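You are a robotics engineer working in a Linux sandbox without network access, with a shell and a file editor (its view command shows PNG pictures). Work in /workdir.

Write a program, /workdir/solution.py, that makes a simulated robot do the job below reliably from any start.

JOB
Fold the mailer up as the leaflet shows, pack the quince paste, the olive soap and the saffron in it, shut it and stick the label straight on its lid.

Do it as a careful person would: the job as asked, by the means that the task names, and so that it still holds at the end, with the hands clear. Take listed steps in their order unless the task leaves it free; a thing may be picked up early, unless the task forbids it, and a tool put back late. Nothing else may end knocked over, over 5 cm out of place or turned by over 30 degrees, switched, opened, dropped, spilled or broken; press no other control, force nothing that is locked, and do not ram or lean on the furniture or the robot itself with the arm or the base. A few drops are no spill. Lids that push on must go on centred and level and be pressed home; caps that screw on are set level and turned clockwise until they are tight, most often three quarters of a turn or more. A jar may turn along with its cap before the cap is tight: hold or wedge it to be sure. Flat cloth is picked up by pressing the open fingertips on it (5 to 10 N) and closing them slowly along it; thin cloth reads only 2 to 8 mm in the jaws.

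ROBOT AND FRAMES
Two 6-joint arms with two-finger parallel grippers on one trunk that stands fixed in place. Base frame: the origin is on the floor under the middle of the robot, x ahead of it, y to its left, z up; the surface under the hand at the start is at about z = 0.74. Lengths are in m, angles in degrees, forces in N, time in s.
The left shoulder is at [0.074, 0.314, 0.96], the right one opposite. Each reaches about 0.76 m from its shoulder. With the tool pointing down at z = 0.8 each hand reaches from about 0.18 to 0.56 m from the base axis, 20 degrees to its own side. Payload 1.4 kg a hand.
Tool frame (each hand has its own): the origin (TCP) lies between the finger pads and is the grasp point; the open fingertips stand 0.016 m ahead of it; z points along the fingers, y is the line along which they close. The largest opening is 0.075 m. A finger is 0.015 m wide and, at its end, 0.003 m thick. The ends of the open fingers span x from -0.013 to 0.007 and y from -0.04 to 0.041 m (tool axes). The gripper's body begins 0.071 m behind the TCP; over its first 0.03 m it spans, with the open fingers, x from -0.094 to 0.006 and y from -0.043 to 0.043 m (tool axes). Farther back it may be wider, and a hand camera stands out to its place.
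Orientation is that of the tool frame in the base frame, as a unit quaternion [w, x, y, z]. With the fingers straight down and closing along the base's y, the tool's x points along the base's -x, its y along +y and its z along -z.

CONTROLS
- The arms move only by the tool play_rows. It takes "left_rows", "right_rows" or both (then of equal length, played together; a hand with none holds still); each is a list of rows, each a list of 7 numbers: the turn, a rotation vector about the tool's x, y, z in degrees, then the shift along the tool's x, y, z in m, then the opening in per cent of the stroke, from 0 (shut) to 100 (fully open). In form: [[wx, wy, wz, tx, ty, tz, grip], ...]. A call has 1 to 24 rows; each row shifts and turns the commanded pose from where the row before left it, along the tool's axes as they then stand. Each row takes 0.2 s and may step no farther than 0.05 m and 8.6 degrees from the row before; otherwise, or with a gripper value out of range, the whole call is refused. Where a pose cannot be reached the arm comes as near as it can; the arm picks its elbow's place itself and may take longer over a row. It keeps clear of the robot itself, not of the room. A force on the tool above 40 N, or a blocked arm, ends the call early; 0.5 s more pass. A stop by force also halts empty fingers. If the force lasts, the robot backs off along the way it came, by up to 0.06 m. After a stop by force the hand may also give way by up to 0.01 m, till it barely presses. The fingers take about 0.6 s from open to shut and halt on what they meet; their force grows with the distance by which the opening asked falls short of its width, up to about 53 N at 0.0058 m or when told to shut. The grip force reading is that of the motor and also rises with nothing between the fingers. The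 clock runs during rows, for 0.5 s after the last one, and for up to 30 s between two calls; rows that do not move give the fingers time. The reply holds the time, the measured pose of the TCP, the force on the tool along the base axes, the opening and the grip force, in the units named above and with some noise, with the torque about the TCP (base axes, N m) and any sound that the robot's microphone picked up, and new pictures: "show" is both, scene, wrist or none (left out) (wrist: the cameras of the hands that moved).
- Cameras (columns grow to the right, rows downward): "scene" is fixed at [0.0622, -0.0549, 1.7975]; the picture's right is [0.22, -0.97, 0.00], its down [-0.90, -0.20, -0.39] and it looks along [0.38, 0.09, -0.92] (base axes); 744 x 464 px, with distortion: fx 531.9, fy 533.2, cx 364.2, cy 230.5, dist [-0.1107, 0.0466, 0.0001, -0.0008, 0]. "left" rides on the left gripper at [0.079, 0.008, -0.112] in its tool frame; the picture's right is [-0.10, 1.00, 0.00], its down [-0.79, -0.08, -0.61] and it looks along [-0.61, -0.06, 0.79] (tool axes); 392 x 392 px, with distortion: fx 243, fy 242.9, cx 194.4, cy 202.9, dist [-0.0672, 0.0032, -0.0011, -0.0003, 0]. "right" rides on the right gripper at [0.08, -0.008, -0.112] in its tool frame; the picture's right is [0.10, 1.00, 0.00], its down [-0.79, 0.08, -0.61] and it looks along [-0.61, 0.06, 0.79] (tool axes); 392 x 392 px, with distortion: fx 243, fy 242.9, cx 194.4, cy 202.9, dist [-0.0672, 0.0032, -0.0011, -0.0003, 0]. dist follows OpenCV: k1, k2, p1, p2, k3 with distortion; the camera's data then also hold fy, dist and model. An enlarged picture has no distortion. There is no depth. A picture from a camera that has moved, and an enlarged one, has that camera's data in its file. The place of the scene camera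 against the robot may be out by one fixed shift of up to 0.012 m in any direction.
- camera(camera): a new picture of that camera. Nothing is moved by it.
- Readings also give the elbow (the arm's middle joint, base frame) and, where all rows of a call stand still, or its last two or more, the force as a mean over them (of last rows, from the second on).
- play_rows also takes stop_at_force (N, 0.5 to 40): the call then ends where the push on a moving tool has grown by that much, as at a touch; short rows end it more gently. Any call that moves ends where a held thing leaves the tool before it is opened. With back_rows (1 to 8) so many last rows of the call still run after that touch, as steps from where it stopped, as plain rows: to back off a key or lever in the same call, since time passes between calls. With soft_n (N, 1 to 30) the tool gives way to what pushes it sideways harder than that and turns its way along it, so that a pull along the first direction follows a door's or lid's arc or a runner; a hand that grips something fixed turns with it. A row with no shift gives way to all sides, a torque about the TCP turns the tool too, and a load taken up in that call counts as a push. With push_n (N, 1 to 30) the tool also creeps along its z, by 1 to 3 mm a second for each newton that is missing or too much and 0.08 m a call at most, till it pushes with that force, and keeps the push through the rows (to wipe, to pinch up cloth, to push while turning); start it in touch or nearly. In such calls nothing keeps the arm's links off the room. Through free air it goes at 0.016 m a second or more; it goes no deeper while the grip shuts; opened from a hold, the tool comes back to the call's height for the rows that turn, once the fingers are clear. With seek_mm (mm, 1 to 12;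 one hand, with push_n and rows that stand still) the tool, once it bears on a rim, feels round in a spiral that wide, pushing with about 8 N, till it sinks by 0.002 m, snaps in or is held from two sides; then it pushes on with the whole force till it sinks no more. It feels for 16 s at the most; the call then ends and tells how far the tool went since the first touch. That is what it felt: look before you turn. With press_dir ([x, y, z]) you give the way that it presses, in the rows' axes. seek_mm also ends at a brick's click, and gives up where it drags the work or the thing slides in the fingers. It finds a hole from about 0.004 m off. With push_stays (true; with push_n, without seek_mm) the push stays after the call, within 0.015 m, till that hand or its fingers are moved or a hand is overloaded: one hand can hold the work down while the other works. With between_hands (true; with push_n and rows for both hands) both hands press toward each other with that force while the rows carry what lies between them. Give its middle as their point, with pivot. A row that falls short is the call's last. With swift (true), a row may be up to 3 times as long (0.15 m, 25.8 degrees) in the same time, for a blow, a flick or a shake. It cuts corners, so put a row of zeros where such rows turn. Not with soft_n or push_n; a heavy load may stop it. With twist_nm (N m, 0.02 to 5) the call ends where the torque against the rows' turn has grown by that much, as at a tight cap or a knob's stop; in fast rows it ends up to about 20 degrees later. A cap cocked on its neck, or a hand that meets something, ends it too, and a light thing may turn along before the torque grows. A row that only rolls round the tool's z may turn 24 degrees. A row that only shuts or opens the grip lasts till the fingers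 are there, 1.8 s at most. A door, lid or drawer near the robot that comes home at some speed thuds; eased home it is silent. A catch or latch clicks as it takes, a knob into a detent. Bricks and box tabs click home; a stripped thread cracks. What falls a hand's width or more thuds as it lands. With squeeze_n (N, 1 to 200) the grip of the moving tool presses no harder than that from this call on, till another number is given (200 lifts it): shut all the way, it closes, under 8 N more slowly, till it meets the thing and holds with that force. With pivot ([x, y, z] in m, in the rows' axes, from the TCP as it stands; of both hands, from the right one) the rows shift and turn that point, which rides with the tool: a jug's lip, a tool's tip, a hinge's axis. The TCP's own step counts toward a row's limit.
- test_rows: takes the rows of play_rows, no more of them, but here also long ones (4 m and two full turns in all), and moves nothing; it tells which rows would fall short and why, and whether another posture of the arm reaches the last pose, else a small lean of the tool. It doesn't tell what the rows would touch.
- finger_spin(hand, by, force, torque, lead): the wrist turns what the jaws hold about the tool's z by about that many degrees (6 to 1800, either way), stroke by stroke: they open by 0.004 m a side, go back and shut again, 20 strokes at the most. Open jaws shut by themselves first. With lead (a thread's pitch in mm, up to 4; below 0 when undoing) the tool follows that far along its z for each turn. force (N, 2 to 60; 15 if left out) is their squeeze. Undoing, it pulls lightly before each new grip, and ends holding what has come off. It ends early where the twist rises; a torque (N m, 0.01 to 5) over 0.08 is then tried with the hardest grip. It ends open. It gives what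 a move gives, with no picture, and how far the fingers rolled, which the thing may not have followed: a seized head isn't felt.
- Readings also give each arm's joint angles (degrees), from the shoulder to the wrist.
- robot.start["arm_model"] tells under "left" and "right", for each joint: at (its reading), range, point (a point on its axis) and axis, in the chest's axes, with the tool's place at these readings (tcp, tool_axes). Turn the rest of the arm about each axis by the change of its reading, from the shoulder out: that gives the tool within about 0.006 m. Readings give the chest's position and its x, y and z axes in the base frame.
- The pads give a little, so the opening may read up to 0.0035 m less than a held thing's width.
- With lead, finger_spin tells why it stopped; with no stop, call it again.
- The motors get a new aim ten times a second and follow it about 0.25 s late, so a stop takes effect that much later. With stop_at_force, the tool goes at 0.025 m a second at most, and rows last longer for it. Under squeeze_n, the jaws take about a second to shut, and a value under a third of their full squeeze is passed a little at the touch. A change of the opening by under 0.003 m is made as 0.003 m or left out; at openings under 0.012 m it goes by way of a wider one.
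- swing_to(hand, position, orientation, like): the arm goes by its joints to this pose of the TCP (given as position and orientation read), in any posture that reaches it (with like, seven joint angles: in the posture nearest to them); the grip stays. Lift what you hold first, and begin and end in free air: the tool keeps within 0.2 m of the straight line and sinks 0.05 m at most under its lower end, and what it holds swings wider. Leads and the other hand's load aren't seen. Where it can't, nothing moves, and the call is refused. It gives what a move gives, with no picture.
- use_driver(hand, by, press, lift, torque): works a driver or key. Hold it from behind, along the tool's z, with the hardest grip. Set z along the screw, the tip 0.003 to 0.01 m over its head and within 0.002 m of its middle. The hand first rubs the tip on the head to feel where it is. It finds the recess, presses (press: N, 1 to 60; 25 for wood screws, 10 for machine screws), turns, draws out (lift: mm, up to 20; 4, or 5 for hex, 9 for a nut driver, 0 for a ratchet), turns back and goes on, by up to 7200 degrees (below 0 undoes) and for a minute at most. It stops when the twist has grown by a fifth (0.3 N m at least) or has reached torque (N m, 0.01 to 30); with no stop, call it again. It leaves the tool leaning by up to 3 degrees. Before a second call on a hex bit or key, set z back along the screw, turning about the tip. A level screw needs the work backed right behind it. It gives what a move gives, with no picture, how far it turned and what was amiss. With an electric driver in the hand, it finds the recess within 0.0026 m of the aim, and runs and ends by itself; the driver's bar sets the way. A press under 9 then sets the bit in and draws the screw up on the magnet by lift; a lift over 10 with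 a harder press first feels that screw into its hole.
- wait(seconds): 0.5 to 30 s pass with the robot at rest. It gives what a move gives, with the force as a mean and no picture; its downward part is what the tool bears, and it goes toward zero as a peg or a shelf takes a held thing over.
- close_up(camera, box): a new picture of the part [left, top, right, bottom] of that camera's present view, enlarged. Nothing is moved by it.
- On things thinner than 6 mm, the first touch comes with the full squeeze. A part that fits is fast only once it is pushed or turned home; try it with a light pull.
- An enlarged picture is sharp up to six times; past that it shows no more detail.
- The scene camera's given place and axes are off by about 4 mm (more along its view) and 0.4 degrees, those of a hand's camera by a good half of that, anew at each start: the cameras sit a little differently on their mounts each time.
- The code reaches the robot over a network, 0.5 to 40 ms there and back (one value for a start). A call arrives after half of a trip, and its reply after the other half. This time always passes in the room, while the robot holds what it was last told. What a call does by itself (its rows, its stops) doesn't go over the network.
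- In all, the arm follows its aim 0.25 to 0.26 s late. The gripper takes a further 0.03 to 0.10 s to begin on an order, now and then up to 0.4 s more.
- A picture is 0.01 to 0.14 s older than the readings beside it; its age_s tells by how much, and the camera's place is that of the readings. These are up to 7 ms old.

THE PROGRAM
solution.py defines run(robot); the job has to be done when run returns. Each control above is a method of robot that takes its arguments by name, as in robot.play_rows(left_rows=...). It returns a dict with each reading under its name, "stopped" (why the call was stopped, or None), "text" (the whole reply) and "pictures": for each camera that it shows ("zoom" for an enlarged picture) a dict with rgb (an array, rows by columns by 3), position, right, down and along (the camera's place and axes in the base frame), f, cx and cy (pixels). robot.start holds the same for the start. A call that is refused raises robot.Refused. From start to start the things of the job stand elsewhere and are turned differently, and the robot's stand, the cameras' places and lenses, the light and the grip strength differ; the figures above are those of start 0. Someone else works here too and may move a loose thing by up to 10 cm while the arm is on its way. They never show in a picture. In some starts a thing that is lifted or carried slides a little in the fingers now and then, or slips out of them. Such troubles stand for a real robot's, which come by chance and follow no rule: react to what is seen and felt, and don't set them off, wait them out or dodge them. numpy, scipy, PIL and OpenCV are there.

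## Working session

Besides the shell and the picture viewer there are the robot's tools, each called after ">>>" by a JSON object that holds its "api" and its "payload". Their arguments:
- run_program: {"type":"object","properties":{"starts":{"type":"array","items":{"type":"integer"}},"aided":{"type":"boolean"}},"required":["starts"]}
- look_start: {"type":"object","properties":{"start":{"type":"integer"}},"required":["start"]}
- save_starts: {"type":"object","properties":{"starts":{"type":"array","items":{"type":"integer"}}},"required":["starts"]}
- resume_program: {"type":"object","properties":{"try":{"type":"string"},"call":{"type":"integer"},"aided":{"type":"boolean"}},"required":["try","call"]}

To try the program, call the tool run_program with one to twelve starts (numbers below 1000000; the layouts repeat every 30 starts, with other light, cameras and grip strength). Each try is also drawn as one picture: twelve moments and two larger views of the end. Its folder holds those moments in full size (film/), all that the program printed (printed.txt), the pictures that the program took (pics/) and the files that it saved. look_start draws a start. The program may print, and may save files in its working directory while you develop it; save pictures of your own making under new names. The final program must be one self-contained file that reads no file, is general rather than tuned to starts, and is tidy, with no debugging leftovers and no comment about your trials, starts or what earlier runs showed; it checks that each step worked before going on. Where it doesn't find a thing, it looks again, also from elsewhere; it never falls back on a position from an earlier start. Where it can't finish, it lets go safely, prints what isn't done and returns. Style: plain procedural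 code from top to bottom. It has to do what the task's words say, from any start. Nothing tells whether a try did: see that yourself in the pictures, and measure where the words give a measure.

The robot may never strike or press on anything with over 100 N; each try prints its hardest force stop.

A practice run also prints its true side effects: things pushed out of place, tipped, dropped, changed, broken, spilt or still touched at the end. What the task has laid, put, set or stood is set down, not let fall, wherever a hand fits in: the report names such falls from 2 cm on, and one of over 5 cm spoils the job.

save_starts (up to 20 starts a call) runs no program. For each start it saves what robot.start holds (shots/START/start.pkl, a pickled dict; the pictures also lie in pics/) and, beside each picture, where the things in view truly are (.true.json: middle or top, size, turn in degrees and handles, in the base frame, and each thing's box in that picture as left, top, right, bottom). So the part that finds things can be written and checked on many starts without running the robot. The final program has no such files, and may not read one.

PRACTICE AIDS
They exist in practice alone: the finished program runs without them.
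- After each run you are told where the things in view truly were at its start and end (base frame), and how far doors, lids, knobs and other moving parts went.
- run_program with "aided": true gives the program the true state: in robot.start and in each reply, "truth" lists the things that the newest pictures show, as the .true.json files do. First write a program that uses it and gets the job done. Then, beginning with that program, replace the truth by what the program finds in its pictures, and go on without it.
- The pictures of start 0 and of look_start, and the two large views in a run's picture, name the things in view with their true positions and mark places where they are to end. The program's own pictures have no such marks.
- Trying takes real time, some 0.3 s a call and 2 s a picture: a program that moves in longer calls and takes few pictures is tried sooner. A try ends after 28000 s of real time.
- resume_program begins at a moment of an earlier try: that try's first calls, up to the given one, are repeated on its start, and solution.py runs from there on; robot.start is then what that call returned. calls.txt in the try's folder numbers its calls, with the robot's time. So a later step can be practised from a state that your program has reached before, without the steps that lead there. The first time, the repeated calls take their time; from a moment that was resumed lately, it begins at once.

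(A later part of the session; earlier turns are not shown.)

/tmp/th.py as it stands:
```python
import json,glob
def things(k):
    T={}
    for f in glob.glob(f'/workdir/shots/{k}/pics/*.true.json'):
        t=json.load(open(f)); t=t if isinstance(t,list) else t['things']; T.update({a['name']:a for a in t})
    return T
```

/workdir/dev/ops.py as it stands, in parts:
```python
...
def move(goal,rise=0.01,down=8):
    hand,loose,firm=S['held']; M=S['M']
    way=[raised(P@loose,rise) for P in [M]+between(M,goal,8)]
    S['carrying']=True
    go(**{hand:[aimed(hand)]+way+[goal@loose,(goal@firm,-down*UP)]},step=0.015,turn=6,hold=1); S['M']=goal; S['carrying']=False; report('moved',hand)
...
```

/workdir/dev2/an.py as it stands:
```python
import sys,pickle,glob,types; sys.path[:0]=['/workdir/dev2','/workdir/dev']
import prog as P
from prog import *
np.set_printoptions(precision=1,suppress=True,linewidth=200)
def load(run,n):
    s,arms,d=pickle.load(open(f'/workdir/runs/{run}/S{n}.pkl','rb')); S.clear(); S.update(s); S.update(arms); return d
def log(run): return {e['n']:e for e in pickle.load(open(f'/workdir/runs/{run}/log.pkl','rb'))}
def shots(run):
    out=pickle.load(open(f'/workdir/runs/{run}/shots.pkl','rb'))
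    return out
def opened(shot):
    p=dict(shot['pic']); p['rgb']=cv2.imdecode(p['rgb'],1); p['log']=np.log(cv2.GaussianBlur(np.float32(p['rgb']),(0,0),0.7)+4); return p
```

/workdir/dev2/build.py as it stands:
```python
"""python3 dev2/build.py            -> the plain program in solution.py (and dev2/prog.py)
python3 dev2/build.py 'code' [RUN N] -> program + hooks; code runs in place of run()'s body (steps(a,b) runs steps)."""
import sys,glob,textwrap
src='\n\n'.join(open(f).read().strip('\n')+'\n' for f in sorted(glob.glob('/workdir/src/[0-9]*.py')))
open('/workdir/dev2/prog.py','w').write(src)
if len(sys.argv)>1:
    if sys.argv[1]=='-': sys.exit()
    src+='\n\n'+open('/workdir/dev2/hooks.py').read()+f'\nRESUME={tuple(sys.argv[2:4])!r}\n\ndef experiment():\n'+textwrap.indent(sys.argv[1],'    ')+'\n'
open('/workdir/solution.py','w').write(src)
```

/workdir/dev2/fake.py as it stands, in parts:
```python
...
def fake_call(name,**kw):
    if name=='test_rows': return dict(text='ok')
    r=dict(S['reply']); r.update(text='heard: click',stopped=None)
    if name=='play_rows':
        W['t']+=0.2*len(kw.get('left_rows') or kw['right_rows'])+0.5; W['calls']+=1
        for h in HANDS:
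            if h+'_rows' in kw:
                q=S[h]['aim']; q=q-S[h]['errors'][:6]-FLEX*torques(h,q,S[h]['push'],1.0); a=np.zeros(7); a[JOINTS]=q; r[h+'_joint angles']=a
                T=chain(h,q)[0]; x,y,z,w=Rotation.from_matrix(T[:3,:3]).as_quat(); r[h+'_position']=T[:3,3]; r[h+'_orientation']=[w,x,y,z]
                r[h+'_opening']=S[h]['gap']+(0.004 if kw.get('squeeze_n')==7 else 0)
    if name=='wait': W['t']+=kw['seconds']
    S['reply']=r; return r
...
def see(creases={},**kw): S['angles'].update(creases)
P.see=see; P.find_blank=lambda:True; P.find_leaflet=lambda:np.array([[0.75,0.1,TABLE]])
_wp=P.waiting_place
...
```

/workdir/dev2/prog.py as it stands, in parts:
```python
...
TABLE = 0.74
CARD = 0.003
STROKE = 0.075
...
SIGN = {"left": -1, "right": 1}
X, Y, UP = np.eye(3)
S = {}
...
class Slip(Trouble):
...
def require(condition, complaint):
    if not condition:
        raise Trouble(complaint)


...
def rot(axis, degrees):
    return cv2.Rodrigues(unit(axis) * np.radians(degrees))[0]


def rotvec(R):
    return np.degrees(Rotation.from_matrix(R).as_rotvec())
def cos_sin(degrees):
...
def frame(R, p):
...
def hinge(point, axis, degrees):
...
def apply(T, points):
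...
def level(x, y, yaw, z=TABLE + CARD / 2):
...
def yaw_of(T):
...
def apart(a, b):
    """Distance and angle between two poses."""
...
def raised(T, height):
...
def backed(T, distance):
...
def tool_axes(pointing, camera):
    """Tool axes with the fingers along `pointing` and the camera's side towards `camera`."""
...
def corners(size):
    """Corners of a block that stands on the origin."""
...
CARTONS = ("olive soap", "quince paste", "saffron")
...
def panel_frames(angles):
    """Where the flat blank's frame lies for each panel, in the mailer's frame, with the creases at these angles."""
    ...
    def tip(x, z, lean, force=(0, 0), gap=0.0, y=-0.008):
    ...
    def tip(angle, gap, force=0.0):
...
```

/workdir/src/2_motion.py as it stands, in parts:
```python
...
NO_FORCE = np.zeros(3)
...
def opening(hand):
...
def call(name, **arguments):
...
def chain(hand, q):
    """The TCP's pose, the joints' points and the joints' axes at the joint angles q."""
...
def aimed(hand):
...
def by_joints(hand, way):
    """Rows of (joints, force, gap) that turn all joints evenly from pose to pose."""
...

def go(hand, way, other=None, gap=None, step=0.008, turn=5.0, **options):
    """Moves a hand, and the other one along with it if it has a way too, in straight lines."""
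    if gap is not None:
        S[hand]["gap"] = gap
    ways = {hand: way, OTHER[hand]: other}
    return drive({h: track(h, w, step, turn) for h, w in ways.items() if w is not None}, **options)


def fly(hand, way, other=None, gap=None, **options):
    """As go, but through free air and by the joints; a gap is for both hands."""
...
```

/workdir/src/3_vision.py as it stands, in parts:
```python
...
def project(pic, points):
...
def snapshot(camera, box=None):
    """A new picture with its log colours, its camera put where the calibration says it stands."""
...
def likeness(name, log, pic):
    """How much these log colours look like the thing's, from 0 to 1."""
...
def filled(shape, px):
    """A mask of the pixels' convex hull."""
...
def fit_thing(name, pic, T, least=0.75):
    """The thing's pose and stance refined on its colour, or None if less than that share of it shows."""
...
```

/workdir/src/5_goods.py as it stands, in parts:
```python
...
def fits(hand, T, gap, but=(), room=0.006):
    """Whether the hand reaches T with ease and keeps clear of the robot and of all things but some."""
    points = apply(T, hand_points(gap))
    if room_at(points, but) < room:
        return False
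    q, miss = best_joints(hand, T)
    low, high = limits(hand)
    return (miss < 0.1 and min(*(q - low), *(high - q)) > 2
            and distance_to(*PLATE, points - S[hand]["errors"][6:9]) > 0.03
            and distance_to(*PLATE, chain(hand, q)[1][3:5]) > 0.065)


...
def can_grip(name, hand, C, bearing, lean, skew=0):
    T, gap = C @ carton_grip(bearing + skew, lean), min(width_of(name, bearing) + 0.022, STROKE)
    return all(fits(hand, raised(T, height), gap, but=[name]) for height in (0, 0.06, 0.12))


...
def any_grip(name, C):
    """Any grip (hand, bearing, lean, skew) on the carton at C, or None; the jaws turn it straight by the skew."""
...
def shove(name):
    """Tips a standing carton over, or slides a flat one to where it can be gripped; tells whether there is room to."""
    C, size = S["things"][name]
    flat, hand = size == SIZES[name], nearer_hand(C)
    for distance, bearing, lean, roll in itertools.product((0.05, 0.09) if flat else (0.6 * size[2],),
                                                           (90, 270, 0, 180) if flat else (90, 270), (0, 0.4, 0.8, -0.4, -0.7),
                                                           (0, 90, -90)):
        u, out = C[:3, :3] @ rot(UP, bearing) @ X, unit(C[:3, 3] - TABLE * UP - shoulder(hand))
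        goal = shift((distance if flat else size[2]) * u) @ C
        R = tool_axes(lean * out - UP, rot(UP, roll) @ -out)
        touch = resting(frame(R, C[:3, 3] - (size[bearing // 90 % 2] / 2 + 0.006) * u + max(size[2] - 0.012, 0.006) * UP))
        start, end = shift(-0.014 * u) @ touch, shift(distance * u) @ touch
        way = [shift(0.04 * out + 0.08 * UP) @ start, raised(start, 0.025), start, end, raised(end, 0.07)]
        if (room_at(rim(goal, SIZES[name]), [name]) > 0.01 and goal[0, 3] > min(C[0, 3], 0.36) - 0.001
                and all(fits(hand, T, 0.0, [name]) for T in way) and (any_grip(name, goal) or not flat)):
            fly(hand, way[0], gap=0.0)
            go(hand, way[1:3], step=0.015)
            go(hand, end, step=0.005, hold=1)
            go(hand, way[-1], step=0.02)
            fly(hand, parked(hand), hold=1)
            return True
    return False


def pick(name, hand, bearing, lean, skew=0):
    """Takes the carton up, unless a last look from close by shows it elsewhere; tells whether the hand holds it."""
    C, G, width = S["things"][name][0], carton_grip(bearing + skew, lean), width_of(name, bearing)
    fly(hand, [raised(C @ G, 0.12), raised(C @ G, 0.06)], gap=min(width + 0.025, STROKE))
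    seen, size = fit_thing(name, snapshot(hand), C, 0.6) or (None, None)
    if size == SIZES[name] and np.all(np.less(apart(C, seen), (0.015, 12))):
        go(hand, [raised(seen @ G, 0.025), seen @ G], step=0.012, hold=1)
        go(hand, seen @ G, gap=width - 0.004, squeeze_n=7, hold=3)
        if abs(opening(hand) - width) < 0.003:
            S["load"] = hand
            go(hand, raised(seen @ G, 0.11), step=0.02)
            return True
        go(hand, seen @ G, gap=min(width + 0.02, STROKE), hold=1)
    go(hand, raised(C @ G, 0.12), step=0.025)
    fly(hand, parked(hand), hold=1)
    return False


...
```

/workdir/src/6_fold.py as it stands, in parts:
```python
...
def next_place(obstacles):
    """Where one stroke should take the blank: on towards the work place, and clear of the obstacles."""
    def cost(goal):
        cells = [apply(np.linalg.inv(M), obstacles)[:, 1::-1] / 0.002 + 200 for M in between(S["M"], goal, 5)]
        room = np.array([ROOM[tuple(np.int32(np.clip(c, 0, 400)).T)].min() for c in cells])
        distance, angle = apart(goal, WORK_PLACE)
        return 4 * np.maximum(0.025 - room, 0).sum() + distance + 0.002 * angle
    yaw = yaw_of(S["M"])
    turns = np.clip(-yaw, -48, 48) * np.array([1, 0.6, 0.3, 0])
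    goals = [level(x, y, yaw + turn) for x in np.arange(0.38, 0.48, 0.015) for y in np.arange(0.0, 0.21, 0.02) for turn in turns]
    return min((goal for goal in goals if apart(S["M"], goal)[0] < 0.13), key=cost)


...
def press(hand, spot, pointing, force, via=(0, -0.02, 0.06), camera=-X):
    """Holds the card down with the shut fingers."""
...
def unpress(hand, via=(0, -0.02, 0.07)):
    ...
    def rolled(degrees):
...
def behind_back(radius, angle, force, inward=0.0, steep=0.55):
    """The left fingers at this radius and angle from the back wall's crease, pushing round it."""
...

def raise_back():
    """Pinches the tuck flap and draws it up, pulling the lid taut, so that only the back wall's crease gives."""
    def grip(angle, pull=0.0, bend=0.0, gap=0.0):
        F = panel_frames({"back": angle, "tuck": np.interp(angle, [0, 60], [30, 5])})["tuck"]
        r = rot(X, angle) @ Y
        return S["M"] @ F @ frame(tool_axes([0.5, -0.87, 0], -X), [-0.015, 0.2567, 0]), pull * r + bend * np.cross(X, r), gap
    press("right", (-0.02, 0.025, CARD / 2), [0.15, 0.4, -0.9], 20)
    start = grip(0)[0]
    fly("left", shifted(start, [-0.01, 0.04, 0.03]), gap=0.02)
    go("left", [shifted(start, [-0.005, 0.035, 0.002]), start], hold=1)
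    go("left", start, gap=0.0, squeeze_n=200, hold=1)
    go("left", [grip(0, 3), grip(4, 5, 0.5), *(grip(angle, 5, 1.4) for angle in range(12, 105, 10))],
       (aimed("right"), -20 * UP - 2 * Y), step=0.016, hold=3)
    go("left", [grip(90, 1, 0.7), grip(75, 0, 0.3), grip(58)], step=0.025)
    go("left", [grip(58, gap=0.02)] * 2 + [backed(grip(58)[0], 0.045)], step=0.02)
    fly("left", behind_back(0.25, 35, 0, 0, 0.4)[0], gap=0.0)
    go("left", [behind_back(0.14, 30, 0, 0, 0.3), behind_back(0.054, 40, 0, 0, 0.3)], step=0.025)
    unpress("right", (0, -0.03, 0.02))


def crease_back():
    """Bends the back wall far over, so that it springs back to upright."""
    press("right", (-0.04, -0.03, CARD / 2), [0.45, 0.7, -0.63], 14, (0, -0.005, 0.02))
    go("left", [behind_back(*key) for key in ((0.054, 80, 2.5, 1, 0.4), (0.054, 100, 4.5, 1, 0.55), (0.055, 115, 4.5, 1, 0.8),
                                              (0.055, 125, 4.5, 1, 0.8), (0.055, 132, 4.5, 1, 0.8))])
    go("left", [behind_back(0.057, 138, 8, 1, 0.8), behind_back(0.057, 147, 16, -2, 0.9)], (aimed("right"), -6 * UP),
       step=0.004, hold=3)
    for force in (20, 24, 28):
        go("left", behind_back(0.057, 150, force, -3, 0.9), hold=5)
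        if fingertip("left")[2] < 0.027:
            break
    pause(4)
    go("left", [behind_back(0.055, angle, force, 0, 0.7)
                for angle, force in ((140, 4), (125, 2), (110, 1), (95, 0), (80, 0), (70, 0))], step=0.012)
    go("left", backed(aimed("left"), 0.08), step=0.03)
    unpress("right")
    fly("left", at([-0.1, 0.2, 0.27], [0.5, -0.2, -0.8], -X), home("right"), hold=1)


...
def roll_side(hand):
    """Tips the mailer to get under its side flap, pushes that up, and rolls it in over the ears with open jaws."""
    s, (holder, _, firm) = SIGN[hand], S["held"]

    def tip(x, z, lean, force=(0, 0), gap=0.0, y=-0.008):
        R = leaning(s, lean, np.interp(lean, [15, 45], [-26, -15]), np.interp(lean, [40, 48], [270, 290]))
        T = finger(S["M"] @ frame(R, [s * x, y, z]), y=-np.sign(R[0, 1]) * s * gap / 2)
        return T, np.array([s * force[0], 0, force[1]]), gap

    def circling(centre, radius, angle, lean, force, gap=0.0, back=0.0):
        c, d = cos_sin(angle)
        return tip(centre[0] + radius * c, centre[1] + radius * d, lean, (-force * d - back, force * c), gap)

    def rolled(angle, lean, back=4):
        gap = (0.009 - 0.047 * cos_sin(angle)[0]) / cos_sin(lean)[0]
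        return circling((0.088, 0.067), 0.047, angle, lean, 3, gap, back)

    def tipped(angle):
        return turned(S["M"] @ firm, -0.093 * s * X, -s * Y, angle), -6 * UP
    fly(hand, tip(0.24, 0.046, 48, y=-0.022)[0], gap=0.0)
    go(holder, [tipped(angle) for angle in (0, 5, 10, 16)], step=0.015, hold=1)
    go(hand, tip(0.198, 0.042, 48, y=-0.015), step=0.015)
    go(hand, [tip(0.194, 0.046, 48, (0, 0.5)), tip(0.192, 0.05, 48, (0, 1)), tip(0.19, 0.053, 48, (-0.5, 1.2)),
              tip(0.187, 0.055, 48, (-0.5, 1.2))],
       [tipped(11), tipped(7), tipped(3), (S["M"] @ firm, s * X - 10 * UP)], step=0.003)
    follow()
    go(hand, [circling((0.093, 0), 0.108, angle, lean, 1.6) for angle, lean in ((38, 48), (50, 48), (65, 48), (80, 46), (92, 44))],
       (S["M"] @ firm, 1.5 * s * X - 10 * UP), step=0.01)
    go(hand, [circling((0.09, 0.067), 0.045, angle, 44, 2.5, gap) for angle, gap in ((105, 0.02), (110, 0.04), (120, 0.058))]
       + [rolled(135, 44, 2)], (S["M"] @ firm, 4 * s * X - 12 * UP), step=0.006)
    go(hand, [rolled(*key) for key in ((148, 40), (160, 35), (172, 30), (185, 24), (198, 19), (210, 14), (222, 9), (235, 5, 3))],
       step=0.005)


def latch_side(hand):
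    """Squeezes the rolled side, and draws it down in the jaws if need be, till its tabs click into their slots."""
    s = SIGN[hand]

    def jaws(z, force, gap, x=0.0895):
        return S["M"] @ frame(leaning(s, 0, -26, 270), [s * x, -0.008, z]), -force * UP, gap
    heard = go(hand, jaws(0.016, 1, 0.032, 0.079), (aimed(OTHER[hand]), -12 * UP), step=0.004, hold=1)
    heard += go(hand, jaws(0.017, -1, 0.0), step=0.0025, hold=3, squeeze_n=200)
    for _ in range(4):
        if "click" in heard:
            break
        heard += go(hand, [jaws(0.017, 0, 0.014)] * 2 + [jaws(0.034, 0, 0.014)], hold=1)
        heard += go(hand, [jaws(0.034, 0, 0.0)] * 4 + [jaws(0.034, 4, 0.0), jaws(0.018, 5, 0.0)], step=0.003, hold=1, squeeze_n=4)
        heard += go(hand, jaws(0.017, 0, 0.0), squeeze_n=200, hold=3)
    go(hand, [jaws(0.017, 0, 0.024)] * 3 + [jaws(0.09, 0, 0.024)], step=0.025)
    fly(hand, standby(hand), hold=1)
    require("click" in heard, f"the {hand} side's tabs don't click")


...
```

View /tmp/z.png

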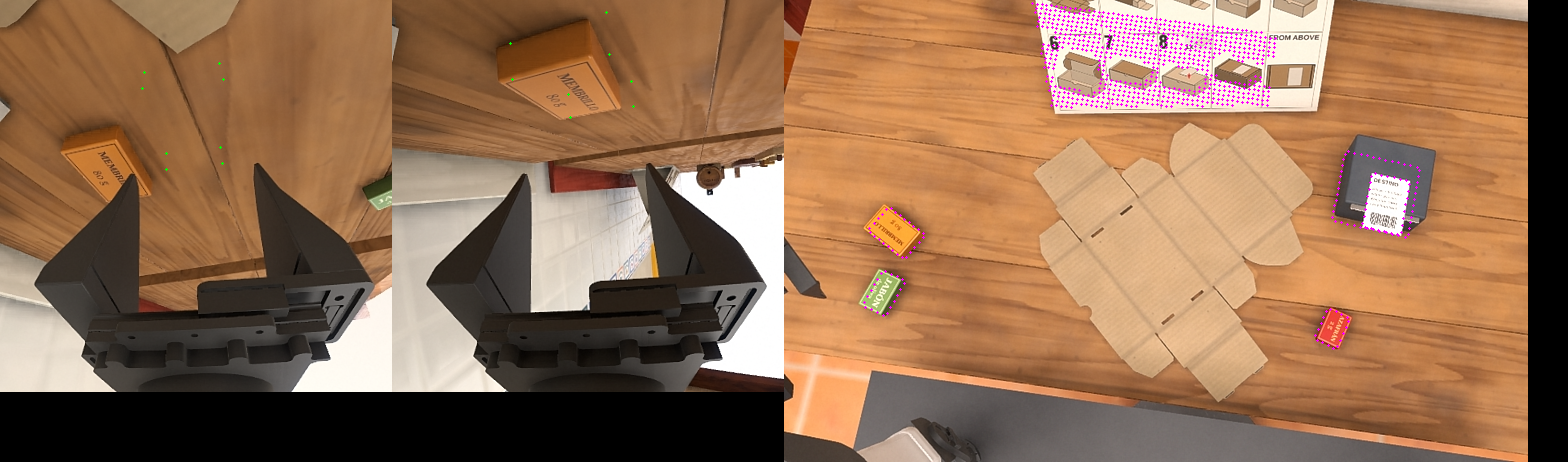

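```bash
cd /workdir; cat > /tmp/o.py <<'EOF'
import sys; sys.path[:0]=['/workdir/dev2','/workdir/dev']
from an import *
import glob,os
for run in sorted(glob.glob('/workdir/runs/0[78]*')):
    run=os.path.basename(run)
    if not os.path.exists(f'/workdir/runs/{run}/shots.pkl') or not run.startswith('085'): continue
    last=None
    for s in shots(run):
        if 'pick' not in s['fn']: continue
        p=opened(s); tip=s['tip'][p['camera']][:3,3]
        name=min(CARTONS,key=lambda n:np.linalg.norm(s['things'][n][0][:2,3]-tip[:2]) if n in s['things'] else 9)
        C,size=s['things'][name]; t=s['truth'][name]; G=s['gauge']@level(*t['centre'][:2],t['yaw'],TABLE)
        if last is not None and apart(last,C)[0]<0.002: continue
        last=C; r=fit_thing(name,p,C,0.0)
        if r is None: print(run,name,None); continue
        like=likeness(name,p['log'],p); share=cv2.mean(np.float32(like),filled(like.shape,project(p,apply(r[0],corners(r[1])))))[0]
        E=np.linalg.inv(G)@r[0]; F=np.linalg.inv(G)@C
        print(run,name,r[1]==size,'share %.2f'%share,'look',E[:2,3]*1000,round((yaw_of(E)+90)%180-90,1),'scene',F[:2,3]*1000,round((yaw_of(F)+90)%180-90,1))
EOF
python3 /tmp/o.py; grep -h "pick:975" runs/085*/calls_log.txt | sed 's/|M.*//' | awk '{print $NF}' | tr '\n' ' '
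```

```text
085_start15 olive soap True share 0.81 look [-4.2 -2.8] 1.0 scene [ 0.  -0.7] 2.3
085_start15 quince paste True share 0.55 look [1.3 6.2] 0.2 scene [0.5 3.3] -1.0
085_start19 olive soap True share 0.83 look [ 7.6 -1.4] 2.2 scene [-0.2 -0.7] 0.6
085_start19 quince paste True share 0.90 look [2.  2.4] 0.7 scene [3.  2.2] 0.7
085_start19 saffron True share 0.80 look [ 4.7 -5.7] 1.2 scene [0.7 0.2] 0.6
085_start19 saffron True share 0.81 look [ 2.7 -5.2] 1.2 scene [ 0.6 -0.2] 0.6
085_start2 olive soap True share 0.87 look [-4.1  4.2] -0.1 scene [-2.8  1.3] 1.2
085_start2 quince paste False share 0.45 look [-26.4   9.7] 71.5 scene [-33.   70.4] -6.6
085_start2 quince paste True share 0.48 look [ -2.  -10.5] -1.1 scene [-1.8 -1.5] 0.4
085_start25 olive soap True share 0.84 look [ 0.8 -1.2] 0.6 scene [-0.2 -0.8] 1.8
085_start3 quince paste True share 0.87 look [-0.5  0.7] 0.7 scene [-0.7  1.7] 0.4
085_start6 quince paste True share 0.92 look [-1.2  2.1] 1.7 scene [-2.7  0.1] 0.5
085_start7 quince paste True share 0.90 look [-2.4 -1.6] 0.4 scene [-3.1 -1.6] 1.7
085_start7 quince paste True share 0.89 look [-3.1 -0.7] 1.1 scene [-3.6  0.3] 2.4
g60 g47 g40 g47 g56 g52 g40 g40 g47 g47 g50 g47 
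```

```bash
cd /workdir; python3 - <<'EOF'
p='/workdir/src/2_motion.py'; s=open(p).read()
s=s.replace('''def go(hand, way,''','''def allowed(hand, way, gap):
    """Whether the robot finds that the hand can go through these poses without meeting its body."""
    qs = [q - S[hand]["errors"][:6] for q, _, _ in by_joints(hand, way)]
    poses = [S[hand]["command"], *(chain(hand, q)[0] for q in qs[::-(len(qs) // 24 + 1)][::-1])]
    moves = [np.linalg.inv(a) @ b for a, b in zip(poses, poses[1:])]
    rows = [[float(v) for v in (*rotvec(move[:3, :3]), *move[:3, 3], 100 * gap / STROKE)] for move in moves]
    return "fall short" not in call("test_rows", **{hand + "_rows": rows})["text"]


def go(hand, way,''')
open(p,'w').write(s)

p='/workdir/src/5_goods.py'; s=open(p).read()
s=s.replace('''[6:9]) > 0.03''','''[6:9]) > 0.015''')
s=s.replace('''    return all(fits(hand, raised(T, height), gap, but=[name]) for height in (0, 0.06, 0.12))''',
'''    way = [raised(T, height) for height in (0.12, 0.06, 0)]
    return all(fits(hand, T, gap, but=[name]) for T in way[::-1]) and allowed(hand, way, gap)''')
s=s.replace('''for T in way) and (any_grip(name, goal) or not flat)):''','''for T in way) and (any_grip(name, goal) or not flat)
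                and allowed(hand, way, 0.0)):''')
s=s.replace("snapshot(hand), C, 0.6)","snapshot(hand), C, 0.4)")
s=s.replace("if abs(opening(hand) - width) < 0.003:","if -0.003 < opening(hand) - width < 0.0015:")
open(p,'w').write(s)

p='/workdir/src/6_fold.py'; s=open(p).read()
s=s.replace('''        return 4 * np.maximum(0.025 - room, 0).sum() + distance + 0.002 * angle''',
'''        return 4 * np.maximum(0.02 - room, 0).sum() + distance * np.interp(angle, [10, 40], [1, 0.4]) + 0.003 * angle''')
s=s.replace("for x in np.arange(0.38, 0.48, 0.015) for y in np.arange(0.0, 0.21, 0.02) for turn in turns]","for x in np.arange(0.32, 0.48, 0.015) for y in np.arange(0.0, 0.21, 0.02)\n             for turn in turns]")
a=s.index('def raise_back():'); b=s.index('def crease_back():')
s=s[:a]+'''def tuck_grip(back, tuck, radius=0.033):
    """The left hand's pose that pinches the tuck flap from its free edge while the lid lies in line with the back wall."""
    F = panel_frames({"back": back, "tuck": tuck})["tuck"]
    return S["M"] @ F @ frame(tool_axes([0.5, -0.87, 0], -X), [-0.015, 0.2237 + radius, 0])


def pinch_tuck():
    """Tells whether the left hand has got the tuck flap."""
    end = tuck_grip(0, 30)
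    way = [frame(end[:3, :3], tuck_grip(0, S["angles"]["tuck"], radius)[:3, 3]) for radius in (0.095, 0.07, 0.052)]
    fly("left", raised(way[0], 0.015), gap=0.026)
    go("left", [way[0], way[1], (way[2], NO_FORCE, 0.026), (end, NO_FORCE, 0.018)], hold=1)
    go("left", end, gap=0.0, squeeze_n=200, hold=1)
    if opening("left") > 0.001:
        return True
    go("left", [(end, NO_FORCE, 0.02), way[1], raised(way[0], 0.04)], step=0.015)
    return False


def raise_back():
    """Draws the tuck flap up and pulls the lid taut by it, so that only the back wall's crease gives."""
    def drawn(angle, pull=0.0, bend=0.0, gap=0.0):
        r = rot(X, angle) @ Y
        return tuck_grip(angle, np.interp(angle, [0, 60], [30, 5])), pull * r + bend * np.cross(X, r), gap
    press("right", (-0.02, 0.025, CARD / 2), [0.15, 0.4, -0.9], 20)
    require(pinch_tuck(), "the tuck flap can't be gripped")
    go("left", [drawn(0, 3), drawn(4, 5, 0.5), *(drawn(angle, 5, 1.7) for angle in range(12, 105, 10))],
       (aimed("right"), -20 * UP - 2 * Y), step=0.016, hold=3)
    go("left", [drawn(90, 1, 0.7), drawn(75, 0, 0.3), drawn(55)], step=0.025)
    go("left", [drawn(55, gap=0.02)] * 2 + [backed(drawn(55)[0], 0.045)], step=0.02)
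    fly("left", behind_back(0.25, 33, 0, 0, 0.4)[0], gap=0.0)
    go("left", [behind_back(0.14, 28, 0, 0, 0.3), behind_back(0.054, 36, 0, 0, 0.3)], step=0.025)
    unpress("right", (0, -0.03, 0.02))


'''+s[b:]
s=s.replace('''    def rolled(angle, lean, back=4):
        gap = (0.009 - 0.047 * cos_sin(angle)[0]) / cos_sin(lean)[0]
        return circling((0.088, 0.067), 0.047, angle, lean, 3, gap, back)
''','''    def rolled(angle, lean, back=4):
        gap = (0.008 - 0.047 * cos_sin(angle)[0]) / cos_sin(lean)[0]
        return circling((0.088, 0.067), 0.047, angle, lean, 4, min(gap, STROKE), back)
''')
a=s.index('''    go(hand, [circling((0.093, 0), 0.108'''); b=s.index('def latch_side')
s=s[:a]+'''    firm = hinge(-0.054 * Y, -X, 91 - S["angles"]["front"]) @ firm
    S["held"], S["angles"]["front"] = (holder, loose, firm), 91
    go(hand, [circling((0.093, 0), 0.108, angle, lean, 1.6) for angle, lean in ((38, 48), (50, 48), (65, 48), (80, 46), (92, 44))],
       (S["M"] @ firm, 1.5 * s * X - 10 * UP), step=0.01)
    go(hand, [circling((0.089, 0.067), 0.046, angle, 44, force, gap) for angle, force, gap in (
        (105, 2.5, 0.025), (110, 3, 0.05), (120, 3.5, STROKE), (135, 4, STROKE), (150, 4, STROKE))],
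       (S["M"] @ firm, 3 * s * X - 12 * UP), step=0.006)
    go(hand, [rolled(*key) for key in ((162, 44, 1), (174, 42, 2), (186, 38, 3), (198, 31), (210, 24), (222, 16), (235, 8, 3))],
       step=0.005)


'''+s[b:]
s=s.replace('''    s, (holder, _, firm) = SIGN[hand], S["held"]

    def tip(x, z''','''    s, (holder, loose, firm) = SIGN[hand], S["held"]

    def tip(x, z''')
open(p,'w').write(s)
p='/workdir/dev2/fake.py'; s=open(p).read()
s=s.replace("P.find_blank=lambda:True; P.find_leaflet=lambda:np.array([[0.75,0.1,TABLE]])",
"""P.find_blank=lambda:False
def scene_of(*a):
    p=dict(S['scene']); p['log']=np.log(cv2.GaussianBlur(np.float32(p['rgb']),(0,0),0.7)+4); return p
P.scene_of=scene_of""")
s=s.replace("r[h+'_opening']=S[h]['gap']+(0.004 if kw.get('squeeze_n')==7 else 0)","r[h+'_opening']=max(0.002,S[h]['gap']+(0.004 if kw.get('squeeze_n')==7 else 0))")
open(p,'w').write(s)
EOF
python3 dev2/build.py -; python3 dev2/fake.py "range(30)" 1 8 3.5 | cut -c1-240 | sed 's/\[(.*cpu/cpu/'
```

```text
0  20 52 89 148 175 266 346 calls 147 views [3, 3, 3, 3] drags 2 cpu 4
1  36 67 104 163 190 280 361 calls 157 views [3, 3, 3, 3] drags 2 cpu 4
2  57 103 140 198 226 318 398 calls 173 views [3, 3, 3, 3] drags 3 cpu 5
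3  22 70 106 165 193 283 363 calls 152 views [3, 3, 3, 3] drags 3 cpu 4
4  4 51 88 146 174 264 344 calls 142 views [3, 3, 3, 3] drags 3 None cpu 4
5  39 72 109 167 195 285 365 calls 157 views [3, 3, 3, 3] drags 2 cpu 4
6  19 68 105 163 191 281 362 calls 152 views [3, 3, 3, 3] drags 3 cpu 4
7  18 81 118 176 204 295 375 calls 157 views [3, 3, 3, 3] drags 4 cpu 4
8  38 100 137 195 223 313 394 calls 167 views [3, 3, 3, 3] drags 4 cpu 4
9  43 106 142 201 229 321 401 calls 168 views [3, 3, 3, 3] drags 4 cpu 4
10  4 36 73 131 159 251 331 calls 138 views [3, 3, 3, 3] drags 2 None cpu 3
11  40 103 140 198 226 318 398 calls 168 views [3, 3, 3, 3] drags 4 cpu 4
12  40 88 125 184 212 302 382 calls 162 views [3, 3, 3, 3] drags 3 cpu 5
13  22 91 128 186 214 304 384 calls 158 views [3, 3, 3, 3] drags 4 cpu 5
14  39 118 155 213 241 333 413 calls 173 views [3, 3, 3, 3] drags 5 cpu 5
15  38 69 106 165 192 284 365 calls 158 views [3, 3, 3, 3] drags 2 cpu 4
16  38 87 125 183 211 300 380 calls 162 views [3, 3, 3, 3] drags 3 cpu 4
17  56 103 140 199 227 316 396 calls 172 views [3, 3, 3, 3] drags 3 cpu 6
18  37 85 122 180 208 298 378 calls 162 views [3, 3, 3, 3] drags 3 cpu 4
19  61 108 146 204 232 322 402 calls 172 views [3, 3, 3, 3] drags 3 cpu 7
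20  22 57 93 152 179 269 350 calls 147 views [3, 3, 3, 3] drags 2 cpu 4
21  44 90 127 185 213 303 383 calls 162 views [3, 3, 3, 3] drags 3 cpu 4
22  38 103 140 198 226 318 398 calls 169 views [3, 3, 3, 3] drags 4 cpu 4
23  20 52 89 147 175 267 347 calls 148 views [3, 3, 3, 3] drags 2 cpu 4
24  41 103 140 198 226 316 396 calls 167 views [3, 3, 3, 3] drags 4 cpu 5
25  58 90 127 185 213 303 383 calls 163 views [3, 3, 3, 3] drags 2 cpu 5
26  43 90 127 185 213 303 383 calls 162 views [3, 3, 3, 3] drags 3 cpu 5
27  22 53 90 148 176 267 348 calls 148 views [3, 3, 3, 3] drags 2 cpu 4
28  39 87 124 183 211 300 380 calls 162 views [3, 3, 3, 3] drags 3 cpu 5
29  57 106 143 201 229 319 399 calls 172 views [3, 3, 3, 3] drags 3 cpu 4
```

```bash
cd /workdir; ls; wc -l src/*.py
```

```text
dev
dev2
pics
runs
shots
solution.py
src
start0
  204 src/1_geometry.py
  291 src/2_motion.py
  373 src/3_vision.py
    4 src/4_fit.py
  202 src/5_goods.py
  413 src/6_fold.py
  184 src/7_close.py
   31 src/8_run.py
 1702 total
```

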